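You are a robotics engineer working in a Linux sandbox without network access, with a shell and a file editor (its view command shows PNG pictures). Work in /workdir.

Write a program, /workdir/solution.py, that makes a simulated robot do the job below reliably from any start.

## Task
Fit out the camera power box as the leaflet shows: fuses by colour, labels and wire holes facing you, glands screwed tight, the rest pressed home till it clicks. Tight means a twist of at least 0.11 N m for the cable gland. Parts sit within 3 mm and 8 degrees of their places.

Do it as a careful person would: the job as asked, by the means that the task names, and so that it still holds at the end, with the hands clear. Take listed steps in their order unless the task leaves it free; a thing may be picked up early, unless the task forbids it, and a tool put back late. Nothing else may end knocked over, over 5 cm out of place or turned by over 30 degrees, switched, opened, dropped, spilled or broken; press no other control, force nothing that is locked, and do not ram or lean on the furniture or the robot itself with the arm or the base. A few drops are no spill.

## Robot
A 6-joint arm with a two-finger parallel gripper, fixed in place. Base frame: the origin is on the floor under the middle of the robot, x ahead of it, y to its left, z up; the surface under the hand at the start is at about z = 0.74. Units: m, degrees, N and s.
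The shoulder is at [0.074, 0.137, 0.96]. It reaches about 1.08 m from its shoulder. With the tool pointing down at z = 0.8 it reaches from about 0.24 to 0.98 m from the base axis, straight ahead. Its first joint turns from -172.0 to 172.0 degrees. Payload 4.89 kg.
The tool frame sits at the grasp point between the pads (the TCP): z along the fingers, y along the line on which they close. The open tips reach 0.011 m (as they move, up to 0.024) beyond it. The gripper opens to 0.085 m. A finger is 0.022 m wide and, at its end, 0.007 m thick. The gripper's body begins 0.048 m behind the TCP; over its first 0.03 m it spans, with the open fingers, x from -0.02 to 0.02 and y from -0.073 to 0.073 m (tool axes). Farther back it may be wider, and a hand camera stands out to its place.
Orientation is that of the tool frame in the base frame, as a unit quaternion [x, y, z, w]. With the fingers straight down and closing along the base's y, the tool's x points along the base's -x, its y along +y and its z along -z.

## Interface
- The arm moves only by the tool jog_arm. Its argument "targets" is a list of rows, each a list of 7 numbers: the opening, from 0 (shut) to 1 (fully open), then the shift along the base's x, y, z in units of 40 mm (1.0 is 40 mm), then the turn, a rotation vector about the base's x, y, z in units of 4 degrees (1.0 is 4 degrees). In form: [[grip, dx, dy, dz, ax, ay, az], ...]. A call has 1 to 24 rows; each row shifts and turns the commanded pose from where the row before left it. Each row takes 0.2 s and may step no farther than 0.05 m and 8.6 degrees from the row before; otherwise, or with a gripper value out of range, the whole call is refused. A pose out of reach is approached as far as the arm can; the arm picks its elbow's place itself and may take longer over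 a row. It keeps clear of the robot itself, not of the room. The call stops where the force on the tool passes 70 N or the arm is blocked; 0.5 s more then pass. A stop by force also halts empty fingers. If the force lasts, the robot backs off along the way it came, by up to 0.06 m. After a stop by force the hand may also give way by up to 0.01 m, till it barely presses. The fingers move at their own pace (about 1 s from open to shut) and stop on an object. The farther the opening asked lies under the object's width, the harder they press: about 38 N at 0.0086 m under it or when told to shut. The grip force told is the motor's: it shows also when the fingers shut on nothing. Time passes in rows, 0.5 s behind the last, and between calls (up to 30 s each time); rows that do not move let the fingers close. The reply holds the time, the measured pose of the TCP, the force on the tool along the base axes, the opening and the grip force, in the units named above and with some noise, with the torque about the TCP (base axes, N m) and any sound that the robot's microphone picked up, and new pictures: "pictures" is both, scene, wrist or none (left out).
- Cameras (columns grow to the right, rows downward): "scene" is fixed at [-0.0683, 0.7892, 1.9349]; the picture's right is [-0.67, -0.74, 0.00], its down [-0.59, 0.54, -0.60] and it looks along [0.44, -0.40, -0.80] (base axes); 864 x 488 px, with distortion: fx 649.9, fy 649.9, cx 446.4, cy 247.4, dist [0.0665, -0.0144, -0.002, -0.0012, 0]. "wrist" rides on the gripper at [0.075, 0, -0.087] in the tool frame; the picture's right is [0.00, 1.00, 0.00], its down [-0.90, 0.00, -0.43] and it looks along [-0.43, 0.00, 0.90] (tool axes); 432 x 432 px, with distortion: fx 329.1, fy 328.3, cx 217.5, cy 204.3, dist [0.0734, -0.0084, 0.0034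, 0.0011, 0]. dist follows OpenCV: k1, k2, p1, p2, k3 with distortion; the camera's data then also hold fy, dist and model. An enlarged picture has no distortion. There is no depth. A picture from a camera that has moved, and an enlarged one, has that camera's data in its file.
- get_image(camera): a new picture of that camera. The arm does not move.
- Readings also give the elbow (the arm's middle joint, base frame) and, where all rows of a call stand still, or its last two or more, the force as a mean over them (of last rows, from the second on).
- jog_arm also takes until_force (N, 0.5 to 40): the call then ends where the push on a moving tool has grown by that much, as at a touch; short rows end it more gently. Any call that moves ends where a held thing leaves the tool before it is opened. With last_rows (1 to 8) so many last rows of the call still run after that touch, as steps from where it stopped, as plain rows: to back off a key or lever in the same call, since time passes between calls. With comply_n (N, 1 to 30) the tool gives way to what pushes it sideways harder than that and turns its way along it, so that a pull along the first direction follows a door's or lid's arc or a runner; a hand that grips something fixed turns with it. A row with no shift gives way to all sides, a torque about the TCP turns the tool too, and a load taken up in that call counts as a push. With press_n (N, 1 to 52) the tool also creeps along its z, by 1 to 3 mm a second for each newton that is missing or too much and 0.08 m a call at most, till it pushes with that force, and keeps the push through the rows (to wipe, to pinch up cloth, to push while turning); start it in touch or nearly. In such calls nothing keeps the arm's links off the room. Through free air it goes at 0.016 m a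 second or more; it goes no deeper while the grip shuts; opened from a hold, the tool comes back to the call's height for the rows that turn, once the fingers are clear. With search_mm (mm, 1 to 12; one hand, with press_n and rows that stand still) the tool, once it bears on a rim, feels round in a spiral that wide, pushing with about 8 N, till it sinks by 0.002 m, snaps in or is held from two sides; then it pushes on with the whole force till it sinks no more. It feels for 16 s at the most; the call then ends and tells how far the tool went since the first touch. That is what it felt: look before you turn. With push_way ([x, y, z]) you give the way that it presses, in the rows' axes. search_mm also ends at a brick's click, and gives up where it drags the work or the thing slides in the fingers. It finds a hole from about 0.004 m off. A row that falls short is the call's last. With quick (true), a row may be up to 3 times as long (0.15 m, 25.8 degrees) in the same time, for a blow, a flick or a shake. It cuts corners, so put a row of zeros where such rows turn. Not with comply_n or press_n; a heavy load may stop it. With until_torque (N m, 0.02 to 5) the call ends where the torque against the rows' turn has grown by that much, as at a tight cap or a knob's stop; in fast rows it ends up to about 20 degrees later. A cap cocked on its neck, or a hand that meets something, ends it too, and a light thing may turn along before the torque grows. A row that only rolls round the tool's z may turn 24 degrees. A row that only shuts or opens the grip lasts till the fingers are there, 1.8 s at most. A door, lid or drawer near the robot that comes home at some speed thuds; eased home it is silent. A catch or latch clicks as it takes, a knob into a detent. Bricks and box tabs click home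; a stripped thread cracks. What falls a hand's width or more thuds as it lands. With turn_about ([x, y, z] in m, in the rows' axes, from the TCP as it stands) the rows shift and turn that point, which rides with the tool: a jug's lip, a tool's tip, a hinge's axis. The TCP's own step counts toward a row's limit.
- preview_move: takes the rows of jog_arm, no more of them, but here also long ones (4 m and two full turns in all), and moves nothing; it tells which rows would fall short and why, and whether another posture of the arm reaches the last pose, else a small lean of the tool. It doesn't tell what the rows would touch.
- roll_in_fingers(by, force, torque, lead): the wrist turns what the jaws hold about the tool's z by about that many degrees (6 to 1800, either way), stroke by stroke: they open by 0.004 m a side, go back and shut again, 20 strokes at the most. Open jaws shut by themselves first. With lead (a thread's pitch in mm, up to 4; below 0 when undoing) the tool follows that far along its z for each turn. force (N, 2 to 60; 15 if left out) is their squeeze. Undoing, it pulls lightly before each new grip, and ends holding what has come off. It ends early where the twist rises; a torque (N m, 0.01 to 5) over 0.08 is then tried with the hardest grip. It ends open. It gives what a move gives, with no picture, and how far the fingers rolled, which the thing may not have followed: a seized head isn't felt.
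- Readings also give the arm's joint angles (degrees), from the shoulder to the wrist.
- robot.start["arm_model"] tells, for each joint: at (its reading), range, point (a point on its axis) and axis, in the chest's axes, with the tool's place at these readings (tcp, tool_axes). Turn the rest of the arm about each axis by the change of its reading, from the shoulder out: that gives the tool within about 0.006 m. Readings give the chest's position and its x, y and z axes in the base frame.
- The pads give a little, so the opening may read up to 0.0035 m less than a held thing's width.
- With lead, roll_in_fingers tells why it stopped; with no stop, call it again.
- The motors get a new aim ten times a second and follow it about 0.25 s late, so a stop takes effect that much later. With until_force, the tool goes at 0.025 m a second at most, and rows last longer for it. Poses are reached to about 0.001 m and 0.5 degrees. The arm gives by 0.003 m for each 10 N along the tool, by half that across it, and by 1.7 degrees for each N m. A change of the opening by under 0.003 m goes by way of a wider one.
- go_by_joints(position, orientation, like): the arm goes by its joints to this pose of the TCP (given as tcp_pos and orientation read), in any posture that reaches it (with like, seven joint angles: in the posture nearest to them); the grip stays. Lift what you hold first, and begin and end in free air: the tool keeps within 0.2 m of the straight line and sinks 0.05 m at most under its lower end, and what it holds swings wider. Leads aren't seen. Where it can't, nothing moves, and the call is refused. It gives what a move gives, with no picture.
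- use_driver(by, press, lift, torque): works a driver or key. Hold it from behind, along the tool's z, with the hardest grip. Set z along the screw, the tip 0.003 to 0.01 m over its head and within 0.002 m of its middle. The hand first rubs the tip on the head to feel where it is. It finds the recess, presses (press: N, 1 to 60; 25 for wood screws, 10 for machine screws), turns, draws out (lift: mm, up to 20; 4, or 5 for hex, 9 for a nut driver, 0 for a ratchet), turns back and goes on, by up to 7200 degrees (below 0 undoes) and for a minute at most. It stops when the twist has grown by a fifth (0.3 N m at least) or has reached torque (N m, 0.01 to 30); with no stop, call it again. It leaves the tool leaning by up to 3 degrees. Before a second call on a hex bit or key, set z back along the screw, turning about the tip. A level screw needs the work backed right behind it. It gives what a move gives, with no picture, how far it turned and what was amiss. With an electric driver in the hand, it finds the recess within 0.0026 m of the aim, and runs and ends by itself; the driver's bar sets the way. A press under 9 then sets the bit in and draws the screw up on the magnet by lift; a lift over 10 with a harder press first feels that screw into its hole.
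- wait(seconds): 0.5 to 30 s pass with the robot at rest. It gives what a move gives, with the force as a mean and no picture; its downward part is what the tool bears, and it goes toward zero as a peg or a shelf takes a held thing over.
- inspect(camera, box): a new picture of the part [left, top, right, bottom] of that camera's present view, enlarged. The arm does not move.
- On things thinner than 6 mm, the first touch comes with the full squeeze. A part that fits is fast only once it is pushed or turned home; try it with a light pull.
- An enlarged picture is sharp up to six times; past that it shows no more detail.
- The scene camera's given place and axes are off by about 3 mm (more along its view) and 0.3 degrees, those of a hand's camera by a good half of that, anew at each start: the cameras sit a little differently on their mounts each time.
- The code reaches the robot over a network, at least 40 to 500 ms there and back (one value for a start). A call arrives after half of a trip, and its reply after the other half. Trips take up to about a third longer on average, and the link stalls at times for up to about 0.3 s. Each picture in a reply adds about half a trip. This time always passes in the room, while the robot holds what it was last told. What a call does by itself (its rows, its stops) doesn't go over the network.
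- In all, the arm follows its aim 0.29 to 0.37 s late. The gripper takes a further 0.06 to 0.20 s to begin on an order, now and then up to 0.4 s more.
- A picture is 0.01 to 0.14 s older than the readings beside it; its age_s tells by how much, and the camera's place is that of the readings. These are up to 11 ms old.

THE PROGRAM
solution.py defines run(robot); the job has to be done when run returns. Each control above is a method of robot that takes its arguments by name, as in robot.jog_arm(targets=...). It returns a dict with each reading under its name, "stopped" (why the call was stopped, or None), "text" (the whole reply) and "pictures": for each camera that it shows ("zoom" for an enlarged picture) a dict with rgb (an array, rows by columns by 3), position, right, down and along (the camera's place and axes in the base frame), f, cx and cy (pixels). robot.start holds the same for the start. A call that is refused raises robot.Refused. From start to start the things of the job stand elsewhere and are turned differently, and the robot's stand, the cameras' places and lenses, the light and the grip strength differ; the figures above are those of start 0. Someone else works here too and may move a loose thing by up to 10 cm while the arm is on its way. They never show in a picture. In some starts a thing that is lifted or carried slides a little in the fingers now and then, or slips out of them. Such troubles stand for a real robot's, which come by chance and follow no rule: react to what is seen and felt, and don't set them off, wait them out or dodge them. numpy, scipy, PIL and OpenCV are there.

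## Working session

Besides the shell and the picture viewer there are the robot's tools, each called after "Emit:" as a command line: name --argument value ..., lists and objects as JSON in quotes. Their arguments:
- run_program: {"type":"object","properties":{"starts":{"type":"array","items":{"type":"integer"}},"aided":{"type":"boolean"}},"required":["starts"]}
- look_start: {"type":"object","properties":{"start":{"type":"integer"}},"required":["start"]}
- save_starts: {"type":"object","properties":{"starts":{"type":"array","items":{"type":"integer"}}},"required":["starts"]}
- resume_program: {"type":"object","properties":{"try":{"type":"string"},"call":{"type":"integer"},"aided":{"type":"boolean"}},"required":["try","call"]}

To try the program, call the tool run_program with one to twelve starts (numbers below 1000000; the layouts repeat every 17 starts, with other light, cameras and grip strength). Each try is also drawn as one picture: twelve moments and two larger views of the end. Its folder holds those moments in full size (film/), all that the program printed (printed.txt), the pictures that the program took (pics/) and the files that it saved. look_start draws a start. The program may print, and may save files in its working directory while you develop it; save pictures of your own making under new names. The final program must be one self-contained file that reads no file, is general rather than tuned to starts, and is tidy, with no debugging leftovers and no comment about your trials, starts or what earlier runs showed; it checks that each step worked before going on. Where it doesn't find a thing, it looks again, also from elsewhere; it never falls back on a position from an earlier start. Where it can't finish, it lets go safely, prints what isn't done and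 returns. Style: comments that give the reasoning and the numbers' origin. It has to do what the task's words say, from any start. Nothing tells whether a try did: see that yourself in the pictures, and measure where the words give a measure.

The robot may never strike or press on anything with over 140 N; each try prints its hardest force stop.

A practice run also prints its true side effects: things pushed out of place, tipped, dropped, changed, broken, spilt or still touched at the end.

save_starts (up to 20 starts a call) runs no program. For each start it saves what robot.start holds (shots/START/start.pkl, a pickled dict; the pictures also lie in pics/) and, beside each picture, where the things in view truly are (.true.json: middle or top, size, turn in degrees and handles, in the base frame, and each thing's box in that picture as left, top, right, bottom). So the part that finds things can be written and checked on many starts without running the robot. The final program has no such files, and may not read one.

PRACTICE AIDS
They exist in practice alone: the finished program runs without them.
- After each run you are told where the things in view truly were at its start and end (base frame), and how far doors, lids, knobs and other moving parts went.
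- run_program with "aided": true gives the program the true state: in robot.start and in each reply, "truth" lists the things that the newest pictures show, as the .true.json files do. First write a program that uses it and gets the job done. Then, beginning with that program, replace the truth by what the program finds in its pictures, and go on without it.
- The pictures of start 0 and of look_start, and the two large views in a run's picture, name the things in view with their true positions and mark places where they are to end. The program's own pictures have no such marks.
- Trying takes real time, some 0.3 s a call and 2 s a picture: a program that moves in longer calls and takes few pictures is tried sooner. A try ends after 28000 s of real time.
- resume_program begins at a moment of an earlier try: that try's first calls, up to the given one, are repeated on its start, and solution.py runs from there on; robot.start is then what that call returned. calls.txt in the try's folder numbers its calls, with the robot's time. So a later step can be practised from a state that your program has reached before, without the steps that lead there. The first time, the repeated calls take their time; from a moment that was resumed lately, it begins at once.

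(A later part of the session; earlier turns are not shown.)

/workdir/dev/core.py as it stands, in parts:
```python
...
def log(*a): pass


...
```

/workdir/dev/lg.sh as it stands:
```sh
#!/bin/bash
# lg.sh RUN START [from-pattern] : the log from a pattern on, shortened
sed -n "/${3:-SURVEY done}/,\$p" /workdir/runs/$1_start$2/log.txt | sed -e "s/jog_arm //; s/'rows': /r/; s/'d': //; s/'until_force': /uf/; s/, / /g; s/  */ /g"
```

View /workdir/runs/008_start1/film.png

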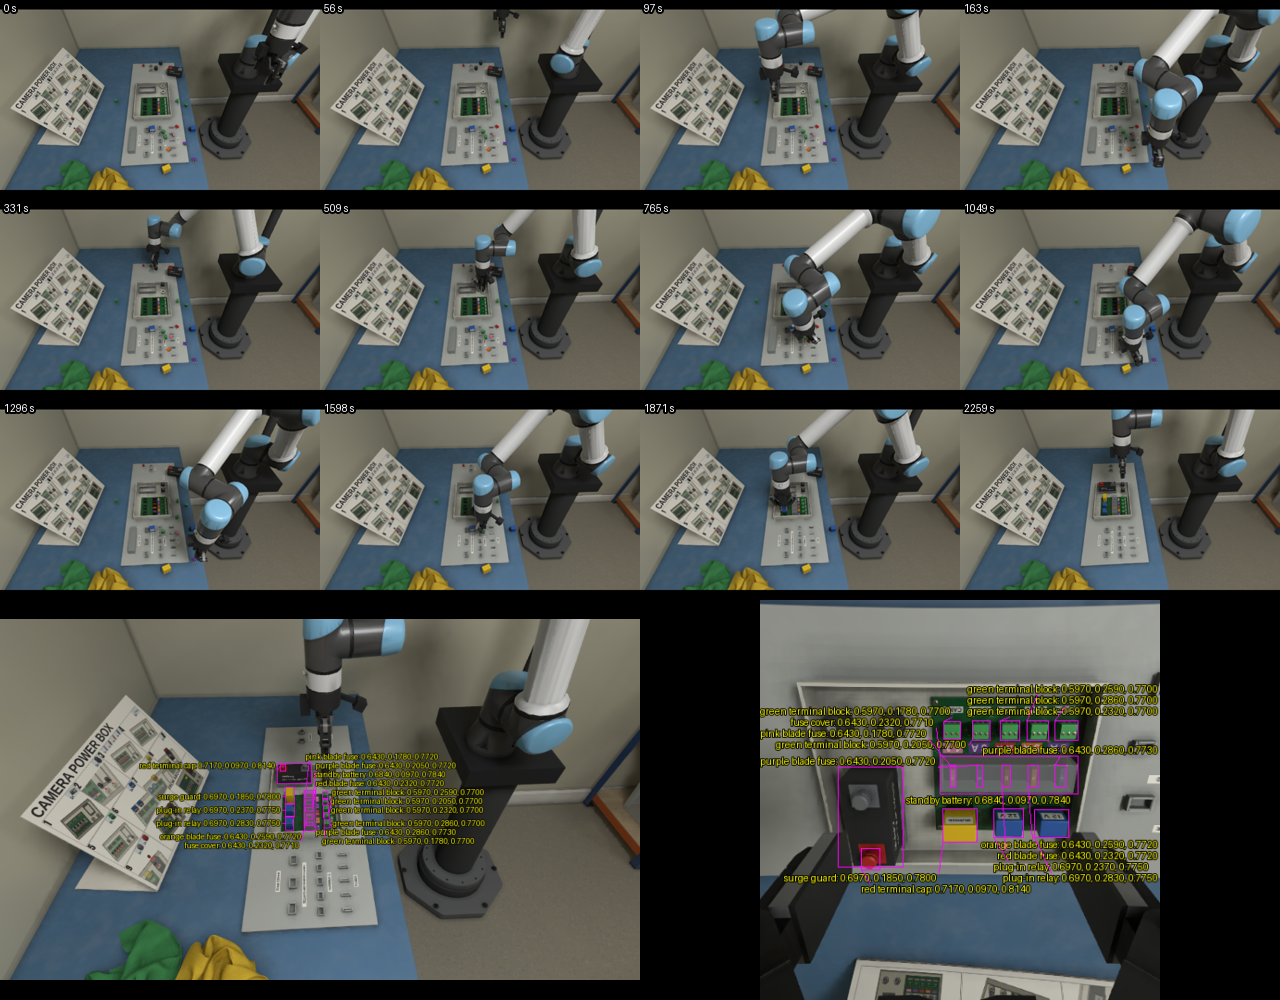

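```bash
cd /workdir; dev/lg.sh 008 0 "MOVE purple fuse True.*#217" | sed -n 1,42p | cut -c1-190; echo; dev/lg.sh 008 0 "MOVE red fuse True" | sed -n 14,75p | cut -c1-190
```

```text
MOVE purple fuse True 20.3 60.0 30.0 [ -0. -19.89 29.11] #217
 #218 t=498.6 {r11 [-36.7 -110.2 -36.3]} p=[488.9 -10.0 846.2] F=[-0.38 -0.26 -0.33] w=24.7 g=0.2 
recheck purple fuse #219 d [-0.31 0.16 -0.37] r [-0.6 -0.1 0.36] [0.84 0.98]
 #220 t=503.1 {uf5.0 r16 [2.2 -1.9 -67.7]} p=[493.1 -11.4 779.5] F=[0.05 0.23 -0.04] w=24.7 g=0.0 
 #221 t=504.6 {r3 [-1.8 -0.5 -0.9]} p=[490.8 -11.7 777.8] F=[0.04 0.24 -0.13] w=24.7 g=0.0 
 #222 t=506.0 {r3 [0.2 -0.1 0.4]} p=[490.8 -11.6 777.8] F=[-0.02 0.14 0.14] w=24.7 g=0.0 
 #223 t=507.5 {r3 [0.2 -0.2 0.4]} p=[491.4 -12.4 777.8] F=[0.06 -0.05 0.09] w=24.7 g=0.0 
 #224 t=509.0 {r3 [-0.2 0.3 0.4]} p=[492.1 -11.8 778.5] F=[-0.11 0.1 -0.01] w=24.7 g=0.1 
recheck purple fuse #225 d [-0.26 0.02 0.22] r [-0.01 -0.16 0.01] [0.85 0.94]
 #226 t=511.1 {uf5.0 r4 [-1.0 -0.1 -7.5]} p=[491.1 -12.2 770.9] F=[-0.01 -0.32 -0.04] w=24.7 g=0.0 
recheck purple fuse #227 d [-0.24 -0.02 0.23] r [ 0.23 -0.1 0.17] [0.79 0.93]
 #228 t=512.9 {r1 [0.0 0.0 0.0]} p=[491.1 -12.2 770.9] F=[-0.07 -0.07 -0.12] w=18.8 g=33.2 
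 #229 t=515.6 {r9 [-0.0 -0.1 80.0]} p=[490.3 -12.2 851.3] F=[-0.23 0.04 0.86] w=18.8 g=33.7 
hold purple fuse #230 d [ 0.22 -0.07 0.09] r [ 0.03 0.39 -0.03] [0.85]
 #231 t=521.2 {r22 [101.1 279.8 6.3]} p=[590.8 266.5 857.2] F=[0.64 0.06 -0.49] w=18.8 g=33.1 
hold? purple fuse #232 d [-0. 0. 0.01] r [-0.02 -0.31 0.02] [0.43]
hold purple fuse #232 d [ 0.25 0.02 -2.5 ] r [ 0. 7.63 -0.01] [0.6]
 #233 t=525.4 {uf5.0 r12 [0.6 0.4 -48.0]} p=[593.6 268.7 810.5] F=[-0.21 0.04 0.27] w=18.8 g=33.6 
hold? purple fuse #234 d [0.14 0.02 0.09] r [ 0. -0.29 -0. ] [0.65]
hold purple fuse #234 d [ 2.4 0.1 -2.85] r [-0.01 7.18 0.01] [0.71]
 #235 t=528.5 {uf5.0 r6 [-2.1 0.1 -15.3]} p=[590.2 267.9 795.0] F=[-0.16 -0.14 0.08] w=18.8 g=33.2 
hold purple fuse #236 d [ 0.02 -0.07 0. ] r [ 0.01 0.88 -0.01] [0.73]
 #237 t=530.3 {r3 [1.1 0.7 -1.4]} p=[591.4 269.2 793.2] F=[-0.24 0.08 -0.22] w=18.8 g=33.7 
 #238 t=532.0 {r3 [-0.0 -0.3 0.1]} p=[591.4 269.2 793.3] F=[-0.05 -0.15 0.31] w=18.8 g=33.4 
 #239 t=533.5 {r3 [-0.0 -0.3 0.1]} p=[592.1 268.7 794.2] F=[-0.02 -0.32 -0.13] w=18.8 g=33.6 
 #240 t=534.9 {r3 [-0.4 -0.0 -0.5]} p=[591.5 267.7 794.5] F=[0.16 -0.16 -0.06] w=18.8 g=32.9 
AT [ 0.03 -1.22 9.85]
 #241 t=538.6 {uf16 r22 [-0.1 0.9 -19.3]} p=[592.3 266.7 786.5] F=[0.1 -3.5 2.0] w=18.8 g=33.6 stopped in row 15: the force on the tool changed by as much as was asked; the commanded pose no
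PRESSED 0 [ 1. -2.1 1.96] 
hold? purple fuse #242 d [ 0.07 -0.02 0.06] r [-0.01 0.1 0.01] [0.55]
hold purple fuse #242 d [-2.87 -0. 6.1 ] r [ 0.01 0.08 -0.02] [0.79]
 #243 t=541.4 {r1 [0.0 0.0 0.0]} p=[591.6 269.0 786.0] F=[0.09 -0.72 0.45] w=24.0 g=0.0 
 #244 t=543.9 {r8 [-0.1 0.0 66.8]} p=[589.8 266.9 851.1] F=[-0.42 -0.26 0.37] w=24.0 g=0.1 
 #246 t=548.1 {r15 [-44.8 -12.5 104.5]} p=[547.2 256.7 956.8] F=[-0.05 -0.5 0.4] w=85.2 g=0.0 
box 0.3 [-0.19 -0.03 -0. ] -0.03
seated purple fuse #248 d [ 0.56 0.37 -3.37] r [-2.11 -0.33 0.39] [0.48 0.19]
SEATED purple fuse 108 [-0.52 0.71 3.37] [ 2.12 -0.32 -0.51] 0.48 0.19 0.0
PROUD purple fuse None False 
SETBACK the purple fuse does not stand in its place #248
 #249 t=550.5 {r3 [-2.2 -2.3 -4.3]} p=[545.3 252.8 952.7] F=[0.14 0.24 -0.11] w=85.2 g=0.0 
box 0.3 [-0.04 -0.03 0. ] -0.02
 #251 t=552.8 {r5 [41.1 -74.1 -50.6]} p=[583.9 179.3 901.6] F=[0.59 -0.29 -0.37] w=85.2 g=0.1 

 #471 t=946.0 {r3 [-0.2 0.3 0.2]} p=[474.2 0.1 771.3] F=[-0.17 -0.01 0.04] w=24.2 g=0.1 
recheck red fuse #472 d [-0.06 0.05 0.07] r [-0.19 -0.57 -0.17] [0.77 0.93]
 #473 t=947.8 {r1 [0.0 0.0 0.0]} p=[474.2 0.2 771.3] F=[0.07 -0.13 0.04] w=19.0 g=38.0 
 #474 t=950.7 {r9 [-0.2 -0.0 80.1]} p=[474.4 0.5 850.0] F=[-0.2 -0.07 0.6] w=19.0 g=37.6 
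hold? red fuse #475 d [ 0.38 -0.05 0.3 ] r [ 0.01 -1.05 -0. ] [0.5]
hold red fuse #475 d [ 3.04 -0.04 -3.32] r [ 0.03 -7.95 -0.05] [0.53]
 #476 t=957.4 {r24 [116.8 219.6 50.6]} p=[590.6 220.3 902.4] F=[0.2 0.1 0.6] w=19.0 g=38.0 
 #477 t=958.9 {r3 [0.0 0.0 -42.8]} p=[593.3 220.7 862.1] F=[0.34 0.08 -0.21] w=19.0 g=37.9 
hold? red fuse #478 d [-0.37 0.34 -0.34] r [-0.05 0.48 -0. ] [0.61]
hold red fuse #478 d [-0.37 0.34 -0.34] r [-0.05 0.48 -0. ] [0.61]
 #479 t=963.1 {uf5.0 r12 [-1.8 -1.0 -48.6]} p=[589.2 219.3 810.7] F=[-0.13 -0.22 -0.21] w=19.0 g=38.0 
hold red fuse #480 d [-0.14 0.19 -0.12] r [-0.02 0.68 -0.01] [0.76]
 #481 t=965.1 {uf5.0 r4 [2.5 0.1 -8.6]} p=[590.2 219.3 801.5] F=[0.14 -0.44 -0.17] w=19.0 g=38.4 
hold red fuse #482 d [0.18 0.09 0.08] r [-0. 1.81 -0.01] [0.76]
 #483 t=967.0 {r3 [1.4 -0.3 -1.1]} p=[591.7 218.0 801.5] F=[-0.11 -0.43 -0.02] w=19.0 g=37.6 
 #484 t=968.5 {r3 [0.0 0.6 -0.7]} p=[592.4 218.8 800.8] F=[-0.2 -0.24 2.25] w=19.0 g=37.8 
 #485 t=969.9 {r3 [-0.4 0.1 -0.3]} p=[591.9 219.4 800.7] F=[0.33 -0.27 2.82] w=19.0 g=38.0 
 #486 t=971.4 {r3 [-0.1 -0.3 -0.2]} p=[591.9 219.4 800.7] F=[-0.2 -0.02 2.61] w=19.0 g=38.2 
AT [ 0.31 -0.32 8.97]
 #487 t=975.2 {uf16 r21 [-0.1 -0.5 -18.6]} p=[593.0 219.4 793.4] F=[0.2 1.3 1.5] w=18.8 g=37.7 stopped in row 15: the force on the tool changed by as much as was asked; the commanded pose no
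PRESSED 0 [1.18 0.3 1.98] 
hold? red fuse #488 d [-0.06 0. -0.04] r [ 0. 0.06 -0. ] [0.46]
hold red fuse #488 d [-3.01 0. 3.54] r [-0. 0.94 -0. ] [0.72]
 #489 t=977.4 {r1 [0.0 0.0 0.0]} p=[592.4 218.7 792.3] F=[0.01 0.07 0.21] w=24.1 g=0.1 
 #490 t=979.9 {r8 [0.1 -0.0 62.3]} p=[591.5 217.6 853.7] F=[-0.13 -0.09 0.16] w=24.1 g=0.0 
 #492 t=983.9 {r14 [-46.5 18.8 101.9]} p=[545.2 238.5 956.9] F=[-0.08 -0.1 0.26] w=84.4 g=0.2 
box 0.3 [ 0.18 0.11 -0. ] -0.02
seated red fuse #494 d [ 0.37 0.19 -4.72] r [-1.06 2.85 -4.41] [0.62 0.68]
SEATED red fuse 54 [-0.84 0.35 4.73] [1.08 2.84 4.42] 0.62 0.68 0.0
PROUD red fuse 4.7 False 
 #495 t=986.8 {r1 [0.0 0.0 0.0]} p=[545.2 238.5 956.8] F=[0.05 -0.28 -0.13] w=0.1 g=30.2 
 #496 t=988.7 {r5 [45.7 -4.7 -104.6]} p=[591.8 234.5 850.8] F=[0.91 0.11 -0.74] w=0.1 g=30.4 
 #497 t=991.6 {uf5.0 r10 [-0.9 -0.7 -36.9]} p=[591.2 232.7 815.5] F=[-0.01 0.05 -0.23] w=0.1 g=31.3 
 #498 t=993.1 {r3 [-0.3 1.0 -1.5]} p=[590.4 233.4 813.7] F=[-0.08 0.35 -0.1] w=0.1 g=30.9 
 #499 t=994.6 {r3 [0.3 0.3 0.1]} p=[590.4 233.4 813.8] F=[-0.11 -0.14 -0.16] w=0.1 g=30.5 
 #500 t=996.1 {r3 [0.3 0.3 0.1]} p=[590.4 233.4 813.8] F=[0.21 -0.28 0.0] w=0.1 g=30.7 
 #501 t=997.6 {r3 [0.3 0.3 0.1]} p=[591.0 233.9 814.5] F=[-0.1 0.52 0.05] w=0.1 g=30.4 
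 #502 t=1003.2 {uf25 r24 [-0.1 -0.1 -22.9]} p=[592.3 235.4 804.8] F=[-0.1 0.2 2.8] w=0.1 g=30.6 stopped in row 24: the force on the tool changed by as much as was asked; the commanded pose n
 #503 t=1004.7 {r3 [0.0 0.0 0.8]} p=[592.3 235.4 804.8] F=[-0.27 -0.3 2.29] w=0.1 g=31.1 
 #504 t=1007.0 {r7 [0.0 -0.4 47.6]} p=[593.5 234.0 851.7] F=[-0.04 0.07 0.31] w=0.1 g=30.6 
 #506 t=1009.2 {r5 [-48.5 2.4 103.9]} p=[545.8 237.6 958.6] F=[-0.61 -0.11 0.41] w=84.6 g=0.1 
box 0.3 [ 0.03 -0.16 -0. ] -0.03
seated red fuse #508 d [ 0.65 -0.88 -5.48] r [-0.46 0.47 3.89] [0.72 0. ]
SEATED red fuse 54 [-0.73 -0.78 5.48] [0.48 0.43 0.53] 0.72 0.0 0.0
PROUD red fuse 5.5 False 
 #509 t=1012.3 {r1 [0.0 0.0 0.0]} p=[545.9 237.6 958.5] F=[-0.07 0.03 0.04] w=0.1 g=30.7 
 #510 t=1014.2 {r5 [44.7 -4.8 -106.3]} p=[590.7 233.8 852.5] F=[0.62 0.2 -0.58] w=0.1 g=30.7 
 #511 t=1017.1 {uf5.0 r10 [-0.1 -1.0 -38.3]} p=[588.2 233.8 810.3] F=[0.0 0.13 -0.03] w=0.1 g=30.2 
 #512 t=1018.5 {r3 [2.2 -0.9 3.5]} p=[591.3 231.8 813.7] F=[0.11 0.23 0.09] w=0.1 g=30.5 
 #513 t=1020.1 {r3 [-0.4 0.6 0.3]} p=[591.3 231.8 813.6] F=[0.0 0.28 0.0] w=0.1 g=30.4 
 #514 t=1021.6 {r3 [-0.4 0.6 0.4]} p=[590.1 233.1 814.6] F=[0.0 0.28 0.23] w=0.1 g=30.9 
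 #515 t=1023.1 {r3 [0.3 -0.2 -0.2]} p=[590.1 233.1 814.6] F=[-0.22 -0.24 0.37] w=0.1 g=31.0 
 #516 t=1028.8 {uf40 r24 [0.4 -0.3 -23.5]} p=[590.4 231.6 792.9] F=[-0.6 0.1 2.8] w=0.1 g=31.0 
 #517 t=1031.3 {uf40 r8 [0.1 -0.1 -5.9]} p=[590.4 231.6 792.8] F=[-6.35 -3.39 17.72] w=0.1 g=27.8 
 #518 t=1032.8 {r3 [0.0 0.0 7.5]} p=[591.3 232.1 793.0] F=[-0.25 -0.17 1.17] w=0.1 g=30.9 
 #519 t=1035.3 {r8 [0.0 0.2 59.2]} p=[588.9 233.0 850.2] F=[-0.11 -0.09 0.16] w=0.1 g=30.6 
 #521 t=1037.5 {r5 [-43.9 3.4 105.4]} p=[545.8 235.1 956.0] F=[-0.58 0.0 0.28] w=85.3 g=0.0 
box 0.3 [0.21 0.03 0. ] -0.02
seated red fuse #523 d [-0.14 -1. -2.36] r [0.22 0.06 0.48] [0.74 0. ]
SEATED red fuse 54 [ 0.13 -1.03 2.36] [-0.22 0.06 0.05] 0.74 0.0 -0.0
PROUD red fuse 2.4 False 
SETBACK the red fuse will not go home #523
```

```bash
cd /workdir; for s in 1 2 3; do echo == $s; grep -E "SETBACK|PROUD|END|Trace|SEATED|PRESSED|^AT|SURVEY" runs/008_start$s/log.txt | sed 's/  */ /g; s/terminal block/TB/' | awk '/^AT|^PRESSED|^SEATED/{printf "%s | ", $0; next} /^PROUD/{print $NF; next} {print}' | cut -c1-190 ; done
```

```text
== 1
SURVEY done {}
AT [ 0.1 -0.01 8.88] | PRESSED 0 [-0. 0.46 4.88]  | SEATED gland -105.8 [0.32 0.9 0.52] [-0.1 -0.21 2.42] 0.84 0.96 0.0 | True
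AT [-0.5 -0.65 8.82] | PRESSED 0 [-0.4 -0.85 6.82]  | AT [ 1.03 -0.01 10.07] | PRESSED 2 [-1.64 -1.49 10.16]  | AT [-0.25 0.08 8.9 ] | PRESSED 4 [0.7 0.22 7.21]  | SETBACK the gland does not
SETBACK the gland has shifted too far in the fingers #224
AT [-4.44 8.29 8.81] | PRESSED 0 [-3.71 6.25 7.83]  | AT [ 0.67 -0.09 8.61] | PRESSED 2 [0.57 0.01 6.51]  | AT [-0.2 -0.03 9.42] | PRESSED 4 [-0.11 0.48 4.43]  | SEATED gland -55.8 [ 0.75 -0
AT [-0.06 -0.17 9.17] | PRESSED 0 [ 0.81 -0.04 6.49]  | AT [-0.16 -1.14 8.29] | PRESSED 2 [-1.45 -0.84 0.7 ] snap | SEATED purple fuse 108 [0.09 0.21 1.38] [ 0.41 -1.43 0.11] 0.88 0.93 -0.0 
SETBACK the fingers did not close squarely on the orange fuse #332
SETBACK the fingers did not close squarely on the orange fuse #349
SETBACK the pink fuse is not where it was #393
SETBACK the fingers did not close squarely on the pink fuse #412
SETBACK the fingers did not close squarely on the pink fuse #431
SETBACK the fingers did not close squarely on the pink fuse #449
SETBACK the fingers did not close squarely on the pink fuse #468
SETBACK the arm stopped on its way #491
AT [-0.02 0.26 9.47] | PRESSED 0 [ 0.19 -0.28 1.19] snap | SEATED orange fuse 81 [0.36 0.32 0.08] [-0.54 -0.23 -0.02] 0.87 0.97 0.0 | snap
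AT [ 0.34 -0.4 8.82] | PRESSED 0 [ 0.49 0.38 -0.05] snap | SEATED red fuse 54 [0.62 0.47 0.28] [ 0.53 0.63 -0.1 ] 0.92 0.95 -0.0 | snap
AT [ 0.08 -1.24 8.57] | PRESSED 0 [-0.62 -1.15 0.77] snap | SEATED purple fuse 27 [0.91 0.14 0.21] [-1.52 -0.37 -1.25] 0.85 0.97 0.0 | snap
AT [0.04 0.52 9.68] | PRESSED 0 [0.72 0.19 1.03] snap | SEATED pink fuse 0 [0.8 0.31 0.16] [-1.05 0.24 -0.11] 0.95 0.7 0.0 | snap
AT [ 0.09 -0.06 6.08] | PRESSED 0 [-0.37 0.31 -1.21] snap | SEATED fuse cover 54 [-0.01 0.14 -0.51] [ 0.15 -0.44 -0.1 ] 0.93 0.69 0.0 | snap
AT [-0.05 -0.59 8.78] | PRESSED 0 [-1.62 -0.44 0.48] snap | SEATED TB 108 [-0.26 0.32 0.33] [ 0.74 0.09 -0.06] 0.9 0.99 0.153 | snap
AT [-0.52 -6.14 10.93] | PRESSED 0 [-1.08 -5.98 7.64] snap | SEATED TB 81 [-0.39 -0.07 1.43] [0.58 0.06 0.25] 0.87 0.99 0.162 | snap
AT [-0.74 -0.02 8.99] | PRESSED 0 [-1.04 -0.74 -0.52] snap | SEATED TB 54 [-0.03 0.11 0.14] [ 0.36 0.3 -0.23] 0.85 0.99 0.165 | snap
AT [-0.12 0.12 9.21] | PRESSED 0 [-1.45 -0.58 0.11] snap | SEATED TB 27 [ 0.3 -0.05 0.13] [-0.34 -0.04 -0.42] 0.9 0.99 0.159 | snap
AT [-0.52 -3.02 9.96] | PRESSED 0 [-0.84 -3.42 9.56]  | SETBACK the TB met something on its way down #917
AT [0.17 0.66 9.85] | PRESSED 0 [-0.13 0.85 0.36] snap | SEATED TB 0 [-0.03 0.24 0.66] [-0.36 0.33 0.71] 0.86 0.99 0.155 | snap
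AT [-0.54 0.71 9.19] | PRESSED 0 [-0.09 0.65 -0.61] snap | SEATED relay 105.0 [0.05 0.39 0.5 ] [ 1.23 -0.55 0.26] 0.84 0.84 0.048 | snap
SETBACK the relay met something on its way down #1028
AT [ 0.04 -0.38 9.49] | PRESSED 0 [-0.21 0.77 -0.3 ] snap | SEATED relay 59.0 [-0. 0.4 0.49] [ 0.79 -0.33 -0.47] 0.81 0.86 0.062 | snap
AT [0.16 0.14 9.04] | PRESSED 0 [-0.04 -0.59 -1.06] snap | SEATED surge guard 7.0 [ 0.92 0.26 -0.46] [ 0.14 -0.87 0.62] 0.77 0.98 0.043 | snap
AT [-0.3 -0.32 21.03] | PRESSED 0 [-0.02 0.36 0.02]  | SEATED battery -81.2 [-0.05 -0.57 0.43] [-0.41 0.06 0.02] 0.91 0.97 0.102 | False
SETBACK the red cap has slipped out of the fingers #1135
AT [ 0.33 -0.14 9.66] | PRESSED 0 [-0.06 0.52 -0.04] snap | SEATED red cap 0 [ 0.17 -0.22 0.17] [ 0.31 -0.19 -0.18] 0.85 0.99 0.0 | snap
AT [0.55 0.56 9.79] | PRESSED 0 [0.41 0.27 0.09] snap | SEATED grey cap 0 [-0.26 0.11 0.8 ] [ 0.24 0.17 -0.38] 0.83 0.43 0.0 | snap
END cpu 103
== 2
SURVEY done {'pink fuse': 1}
AT [-0.25 0.77 8.49] | PRESSED 0 [0.83 0.97 4.99]  | SEATED gland -105.8 [0.88 0.56 1.23] [-1.09 -1.44 2.99] 0.7 0.92 -0.0 | True
AT [ 0.84 -0.7 8.76] | PRESSED 0 [ 0.44 -0.1 5.96]  | SETBACK the gland met something on its way down #199
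AT [-0.35 -0.31 8.87] | PRESSED 0 [-0.01 0.06 5.07]  | SEATED gland -55.8 [0.41 0.16 0.49] [-0.76 -1.37 -2.35] 0.7 0.94 0.0 | True
AT [ 0.26 -0.45 8.67] | PRESSED 0 [ 0.07 -0.9 -3.51] snap | SEATED purple fuse 108 [0.75 0.14 0.14] [ 0.35 0.15 -0.02] 0.9 0.97 0.0 | snap
AT [0.7 0.31 8.77] | PRESSED 0 [ 0.72 -0.54 -1.2 ] snap | SEATED orange fuse 81 [0.77 0.25 0.1 ] [-0.43 0.3 0.13] 0.89 0.97 -0.0 | snap
SETBACK the fingers did not close squarely on the red fuse #361
AT [-0.21 -0.87 8.57] | PRESSED 0 [ 0.34 -0.98 -1.74] snap | SEATED red fuse 54 [0.07 0.07 0.17] [-0.29 -0.31 -0.28] 0.91 0.95 0.0 | snap
AT [-0.01 -0.08 9.19] | PRESSED 0 [ 0.96 -0.22 -2.94] snap | SEATED purple fuse 27 [ 0.37 -0.02 0.28] [-0.69 -0.33 -0.85] 0.87 0.97 -0.0 | snap
AT [0.48 0.39 9.02] | PRESSED 0 [ 1.16 -0.99 -4.29] snap | SEATED pink fuse 0 [0.97 0.12 0.04] [-0.15 -0.03 -0. ] 0.94 0.59 0.0 | snap
AT [ 0.13 -0.1 6.81] | PRESSED 0 [ 0.21 -0.03 -1.19] snap | SEATED fuse cover 54 [ 0.18 -0.13 -0.72] [ 0.25 -0.81 0.4 ] 0.91 0.7 0.0 | snap
AT [ 0.29 -0.01 9.12] | PRESSED 0 [-0.07 0.04 0.32] snap | SEATED TB 108 [-0.19 0.17 0.91] [0.26 0.03 0.3 ] 0.89 0.99 0.162 | snap
AT [-0.34 0.09 9.58] | PRESSED 0 [-0.2 1.78 -1.19] snap | SEATED TB 81 [-0.4 0.27 0.4 ] [ 0.39 -0.08 -0.33] 0.91 0.99 0.16 | snap
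AT [ 0.45 -0.68 8.4 ] | PRESSED 0 [-0.26 -0.68 -0.4 ] snap | SEATED TB 54 [-0.28 0.39 0.92] [-0.08 -0.21 1.13] 0.81 0.99 0.149 | snap
AT [0.79 0.13 9.34] | PRESSED 0 [ 0.54 0.3 -0.66] snap | SEATED TB 27 [ 0.06 0.21 -0.41] [-0.32 -0.11 -0.47] 0.88 0.99 0.185 | snap
SETBACK the arm stopped on its way #722
AT [0.83 0.6 9.38] | PRESSED 0 [ 0.03 -0.95 -1.52] snap | SEATED TB 0 [-0.44 0.29 0.68] [-0.36 -0.01 -0.01] 0.9 0.99 0.154 | snap
AT [ 0.09 -0.33 9.56] | PRESSED 0 [-0.26 0.52 -0.73] snap | SEATED relay 105.0 [0.17 0.02 0.2 ] [ 0.14 -0.66 0.32] 0.8 0.87 0.04 | snap
AT [0.1 0.06 8.91] | PRESSED 0 [-0.09 0.6 -0.59] snap | SEATED relay 59.0 [0.01 0.35 0.4 ] [ 1.18 -0.53 0.31] 0.83 0.87 0.048 | snap
AT [0.5 0.33 9.08] | PRESSED 0 [-0.03 1.12 -0.82] snap | SEATED surge guard 7.0 [ 0.44 0.24 -0.17] [-0.09 -0.79 -0.4 ] 0.8 0.98 0.036 | snap
AT [-0.13 0.26 21.14] | PRESSED 0 [-0.01 -0.11 0.14]  | SEATED battery -81.2 [-0.48 0.03 0.33] [-0.11 0.09 -0.01] 0.9 0.96 0.105 | False
SETBACK the arm stopped on its way #980
SETBACK the red cap is not where it was #1005
AT [ 0.2 0.49 10.26] | PRESSED 0 [ 0.6 -0.11 -0.04] snap | SEATED red cap 0 [-0.01 0.29 0.14] [ 0.3 0.38 -0.4 ] 0.85 0.99 0.0 | snap
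AT [-0.38 0.34 9.67] | PRESSED 0 [0.66 0.87 5.2 ]  | SEATED grey cap 0 [1.02 0.19 1.37] [-0.34 -0.44 -0.45] 0.84 0.63 0.0 | False
SEATED grey cap 0 [1.01 0.09 0.49] [-0.5 -0.23 0.06] 0.79 0.43 0.0 | snap
END cpu 78
== 3
SURVEY done {}
SETBACK the gland is not where it was #138
AT [ 0.11 -0.07 8.64] | PRESSED 0 [0.19 0.83 4.44]  | SEATED gland -105.8 [-0.24 0.52 0.64] [-0.36 -0.06 5.51] 0.82 0.9 0.0 | True
SETBACK the gland is not where it was #195
AT [ 4. -3.98 12.05] | PRESSED 0 [ 3.43 -4.31 12.26]  | SETBACK the gland met something on its way down #254
AT [ 0.54 -0.31 9.04] | PRESSED 0 [ 0.64 -0.51 5.94]  | AT [ 0.36 -0.21 9.02] | PRESSED 2 [ 3.73 -4.84 4.92]  | SEATED gland -55.8 [0.22 0.17 0.92] [-1.86 -0.48 0.38] 0.67 0.92 0.0 | True
SETBACK the purple fuse is not where it was #307
AT [ 0.53 -0.52 9.19] | PRESSED 0 [ 0.49 -0.12 0.29] snap | SEATED purple fuse 108 [ 0.59 0.55 -0.02] [-0.26 0.07 -0.08] 0.9 0.97 0.0 | snap
AT [-0.3 -0.11 8.89] | PRESSED 0 [0.16 0.01 0.45] snap | SEATED orange fuse 81 [ 0.09 1.22 -0.13] [2.02 0.37 0.96] 0.9 0.97 -0.0 | snap
AT [0.11 0.43 9.58] | PRESSED 0 [0.15 0.46 0.07] snap | SEATED red fuse 54 [0.52 0.28 0.12] [-0.5 -0.47 -0.65] 0.9 0.95 0.0 | snap
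AT [0.53 0.08 9.1 ] | PRESSED 0 [ 0.42 -0.25 0.21] snap | SEATED purple fuse 27 [ 0.57 0.45 -0.07] [-0.6 -0.17 -0.77] 0.91 0.98 -0.0 | snap
AT [-0.13 0.11 8.72] | PRESSED 0 [ 0.68 -3.59 2.32]  | SETBACK the pink fuse has shifted too far in the fingers #539
AT [-0.39 0.51 8.85] | PRESSED 0 [-0.56 0.64 -0.03] snap | SEATED pink fuse 0 [0.78 0.56 0.1 ] [-0.14 -0.53 -0.16] 0.94 0.46 0.0 | snap
AT [0.07 0.18 6.74] | PRESSED 0 [-0.13 1.05 -1.16] snap | SEATED fuse cover 54 [ 0.04 0.44 -1. ] [ 0.17 -0.46 -0.02] 0.93 0.67 -0.0 | snap
AT [-0.61 -0.1 9.03] | PRESSED 0 [-0.69 -0.34 7.54]  | AT [-0.33 0.1 9.46] | PRESSED 2 [-0.78 -0.59 8.98]  | AT [-0.47 -0.41 9.46] | PRESSED 4 [-1.13 -0.92 8.79]  | SETBACK the TB does not g
SETBACK the TB met something on its way down #720
AT [ 0.04 -0.15 9.42] | PRESSED 0 [-1.12 0.9 -0.19] snap | SEATED TB 108 [0.07 0.66 0.05] [0.14 0.24 0.68] 0.89 0.99 0.159 | snap
AT [-0.25 -0.08 9.47] | PRESSED 0 [-0.61 0.96 -0.34] snap | SEATED TB 81 [0.03 0.66 0.03] [ 0.19 -0.26 0.01] 0.89 0.99 0.155 | snap
AT [-0.74 0.55 9.92] | PRESSED 0 [-0.79 -0.4 -0.8 ] snap | SEATED TB 54 [-0.05 0.38 -0.09] [ 0.2 -0.13 0.93] 0.87 0.99 0.152 | snap
SETBACK the TB met something on its way down #838
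AT [-0.3 0.51 8.78] | PRESSED 0 [-0.96 0.85 0.16] snap | SEATED TB 27 [0.04 0.15 0.38] [-0.35 -0.45 -0.44] 0.91 0.99 0.155 | snap
AT [-0.36 0.19 8.73] | PRESSED 0 [-0.56 -1.01 -0.57] snap | SEATED TB 0 [0.12 0.18 0.04] [-0.02 0.05 -0.19] 0.9 0.99 0.158 | snap
SETBACK the relay met something on its way down #933
AT [ 0.74 -0.05 8.47] | PRESSED 0 [-0.11 0.6 -0.54] snap | SEATED relay 105.0 [-0.04 0.41 0.05] [ 0.59 -0.31 0.28] 0.84 0.87 0.047 | snap
AT [-0.27 -0.75 9.3 ] | PRESSED 0 [-0.28 1.25 -1. ] snap | SEATED relay 59.0 [ 0.36 0.55 -0.26] [ 0.49 -0.69 -0.26] 0.84 0.9 0.042 | snap
AT [0.14 0.05 9.35] | PRESSED 0 [-0.28 0.81 -0.86] snap | SEATED surge guard 7.0 [ 0.47 -0.07 0.22] [-0.59 -0.82 -0.69] 0.81 0.98 0.03 | snap
AT [ 0.17 0.71 20.96] | PRESSED 0 [-0.14 0.04 0.25]  | SEATED battery -81.2 [-0.17 -0.27 0.3 ] [-0.28 -0.01 -0.04] 0.91 0.95 0.105 | False
AT [-0.34 0.16 9.92] | PRESSED 0 [ 0.36 0.36 -0.38] snap | SEATED red cap 0 [ 0.05 -0.06 0.19] [ 0.52 -0.11 -0.15] 0.86 0.99 0.0 | snap
AT [ 0.27 -0.28 10.45] | PRESSED 0 [ 0.97 -0.32 10.45]  | AT [ 4.06 -2.31 9.75] | PRESSED 2 [ 4.81 -4.06 2.76]  | SEATED grey cap 0 [-0.02 0.21 -0.83] [-0.06 0.11 0.02] 0.38 0.74 -0.0 | Fals
SEATED grey cap 0 [0.04 0.45 0.31] [0.06 0.02 0.09] 0.3 0.6 -0.0 | False
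SETBACK the grey cap does not stand in its place #1215
END cpu 107
```

```bash
cd /workdir; cat > dev/ovs.py <<'E'
# ovs.py out cols size RUN:START:n1,n2,n3-n4 ...
import sys,glob,cv2,numpy as np
out,cols,sz=sys.argv[1],int(sys.argv[2]),int(sys.argv[3]); ims=[]
for a in sys.argv[4:]:
    r,s,ns=a.split(':')
    for n in ns.split(','):
        lo,hi=(map(int,n.split('-')) if '-' in n else (int(n),int(n)))
        for f in sorted(glob.glob(f'/workdir/runs/{int(r):03d}_start{s}/ov/*.jpg')):
            b=f.split('/')[-1]
            if lo<=int(b[:4])<=hi:
                im=cv2.resize(cv2.imread(f),(sz,sz),interpolation=cv2.INTER_AREA); cv2.putText(im,f'{s}:{b[:-4]}',(3,14),0,.5,(255,0,255),1); ims.append(im)
while len(ims)%cols: ims.append(ims[0]*0)
cv2.imwrite(out,np.vstack([np.hstack(ims[i:i+cols]) for i in range(0,len(ims),cols)]))
E
python3 dev/ovs.py v/a.png 5 320 8:0:227-248,472-494
```

```text
(no output)
```

View /workdir/v/a.png

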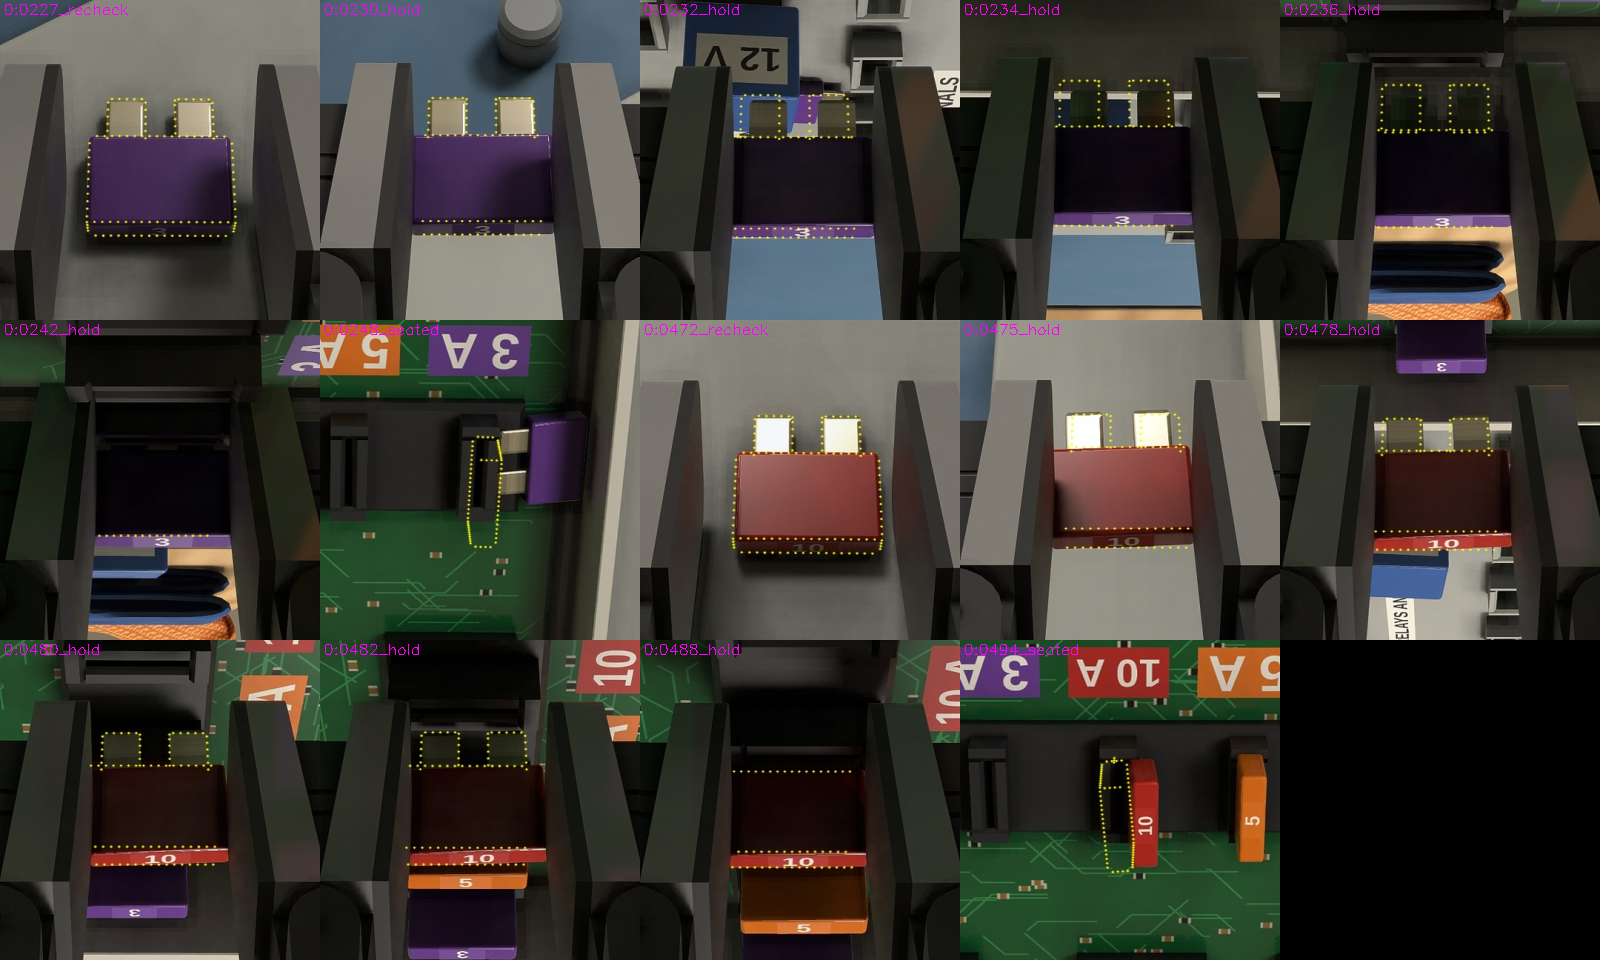

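```bash
cd /workdir; python3 - <<'E'
import re
for s in (0,1,2,3):
    out=[]
    for l in open(f'runs/008_start{s}/log.txt'):
        m=re.match(r'hold (.*) #(\d+) d \[(.*?)\] r \[(.*?)\] \[(.*?)\]',l)
        if m:
            d=[float(v) for v in m[3].split()]; r=[float(v) for v in m[4].split()]
            if max(map(abs,d))>0.8 or abs(r[1])>2.5: out.append(f'{m[1][:8]}#{m[2]}({d[0]:.1f},{d[2]:.1f},{r[1]:.0f};{float(m[5]):.2f})')
    print(s,' '.join(out))
E
grep -h -B3 "arm stopped" runs/008_start[12]/log.txt | cut -c1-420
```

```text
0 purple f#232(0.2,-2.5,8;0.60) purple f#234(2.4,-2.9,7;0.71) purple f#242(-2.9,6.1,0;0.79) purple f#304(0.8,-2.4,0;0.64) orange f#356(3.3,-2.8,14;0.54) orange f#359(1.7,-2.0,0;0.69) orange f#390(0.7,-3.5,4;0.70) orange f#413(3.1,-3.2,-7;0.55) orange f#416(-1.6,0.9,5;0.59) red fuse#475(3.0,-3.3,-8;0.53) red fuse#488(-3.0,3.5,1;0.72)
1 gland#171(0.6,0.6,12;0.45) gland#178(3.5,-3.5,-10;0.56) gland#188(-2.8,3.3,0;0.69) gland#224(0.4,0.1,11;0.40) gland#252(0.2,0.1,14;0.45) gland#256(-1.1,0.1,-14;0.63) purple f#300(1.7,-0.9,-3;0.65) purple f#311(-0.1,0.4,4;0.59) orange f#559(1.9,-0.3,-2;0.61) orange f#561(2.6,5.9,-9;0.60) orange f#581(0.8,-2.5,-5;0.85) red fuse#604(2.3,-3.5,3;0.56) purple f#681(-2.0,0.5,-1;0.57) purple f#685(2.7,-3.1,2;0.64) pink fus#711(0.4,-3.0,-3;0.63) terminal#793(2.8,-2.4,-2;0.56) terminal#797(3.5,-5.9,13;0.62) terminal#906(2.4,-3.2,-1;0.59) terminal#910(3.3,-5.5,-1;0.67) terminal#940(2.0,-0.4,-2;0.57) relay#1004(0.4,2.0,-2;0.86) relay#1027(3.6,-5.4,-16;0.64) relay#1055(0.8,0.4,2;0.87) surge gu#1080(-0.1,1.2,1;0.59)
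2 red fuse#409(-0.1,-2.1,-1;0.85) purple f#437(-0.5,-0.7,4;0.74) purple f#463(0.0,-2.2,1;0.86) terminal#635(-1.8,0.7,1;0.72) terminal#695(-0.2,-0.1,-3;0.76) terminal#805(0.1,2.6,1;0.55) battery#927(-1.5,-0.2,-0;0.79) red cap#1038(-3.2,3.1,2;0.57) red cap#1040(0.1,-2.1,0;0.89) grey cap#1129(2.9,-2.9,-10;0.57) grey cap#1135(-2.6,3.0,10;0.83)
3 gland#170(-2.0,0.8,-0;0.72) gland#215(-3.0,6.7,-8;0.45) gland#245(2.7,-2.9,1;0.47) gland#247(0.6,-2.6,-10;0.45) gland#277(-0.7,-0.1,-17;0.44) purple f#332(3.6,-5.6,16;0.53) pink fus#529(3.5,-6.5,22;0.61) pink fus#569(-2.5,6.1,-8;0.68) pink fus#571(3.5,-5.0,4;0.66) terminal#661(3.7,-5.4,-10;0.60) terminal#686(0.1,-2.1,11;0.65) terminal#717(3.7,-5.8,-10;0.58) terminal#808(0.9,0.6,0;0.65) terminal#833(3.9,-6.5,-3;0.59) terminal#835(1.2,-2.7,2;0.58) relay#930(4.3,-6.0,-16;0.64) relay#996(-1.5,6.5,3;0.60) surge gu#1073(-3.2,7.7,-0;0.66) surge gu#1077(1.3,-4.2,-3;0.78) surge gu#1095(0.1,0.0,0;0.90) red cap#1151(-0.7,-0.4,-10;0.47) red cap#1153(-0.6,-1.4,10;0.83) grey cap#1179(2.4,-3.1,-0;0.59) grey cap#1189(-0.1,0.1,11;0.50) grey cap#1191(2.5,-0.4,-11;0.53) grey cap#1198(-2.3,0.5,-9;0.57)
  #489 jog_arm t=1008.8 {'rows': 9, 'd': [0.4, 0.2, 79.6]} p=[558.3, 420.1, 854.2] F=[-0.24, 0.06, 0.2] w=18.7 g=29.4  
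hold pink fuse #490 d [0.06 0.22 0.13] r [ 0.04 -0.17 -0.02] [0.91]
  #491 jog_arm t=1011.9 {'rows': 23, 'd': [8.2, -74.3, 0.8]} p=[541.2, 388.2, 871.7] F=[-0.3, 1.6, 0.2] w=8.3 g=0.2 stopped in row 10: the held thing left the tool; the commanded pose is now the measured one ['stopped in row 10: the held thing left the tool; the commanded pose is now the measured one']
SETBACK the arm stopped on its way #491
--
  #720 jog_arm t=1466.6 {'rows': 9, 'd': [-0.0, -0.0, 88.1]} p=[644.4, 539.8, 855.8] F=[-0.37, -0.16, 0.27] w=15.3 g=19.3  
hold terminal block #721 d [-0.15  0.08 -0.14] r [ 0.03  0.08 -0.05] [0.87]
  #722 jog_arm t=1469.6 {'rows': 8, 'd': [80.5, -210.5, -0.7]} p=[724.2, 330.4, 856.3] F=[0.06, -1.81, 0.01] w=4.9 g=0.1 stopped in row 8: the held thing left the tool; the commanded pose is now the measured one ['stopped in row 8: the held thing left the tool; the commanded pose is now the measured one']
SETBACK the arm stopped on its way #722
--
  #978 jog_arm t=1936.7 {'rows': 9, 'd': [-0.2, -0.1, 88.1]} p=[609.9, -276.9, 855.9] F=[-0.2, 0.1, 0.3] w=14.8 g=21.4  
hold red cap #979 d [-0.13 -0.24 -0.07] r [-0.01 -0.37  0.  ] [0.91]
  #980 jog_arm t=1939.9 {'rows': 10, 'd': [106.9, 324.7, -0.4]} p=[710.0, 7.3, 855.6] F=[0.6, 1.7, 0.5] w=3.5 g=0.0 stopped in row 9: the held thing left the tool; the commanded pose is now the measured one ['stopped in row 9: the held thing left the tool; the commanded pose is now the measured one']
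SETBACK the arm stopped on its way #980
```

```bash
cd /workdir; python3 dev/ovs.py v/a.png 8 200 8:1:578-581,1001-1004,1052-1055,1077-1080,169-178 8:2:406-409,460-463,632-635,802-805,924-927,1035-1040 8:3:167-170,329-332,658-661,927-930,993-996,1070-1077
```

```text
(no output)
```

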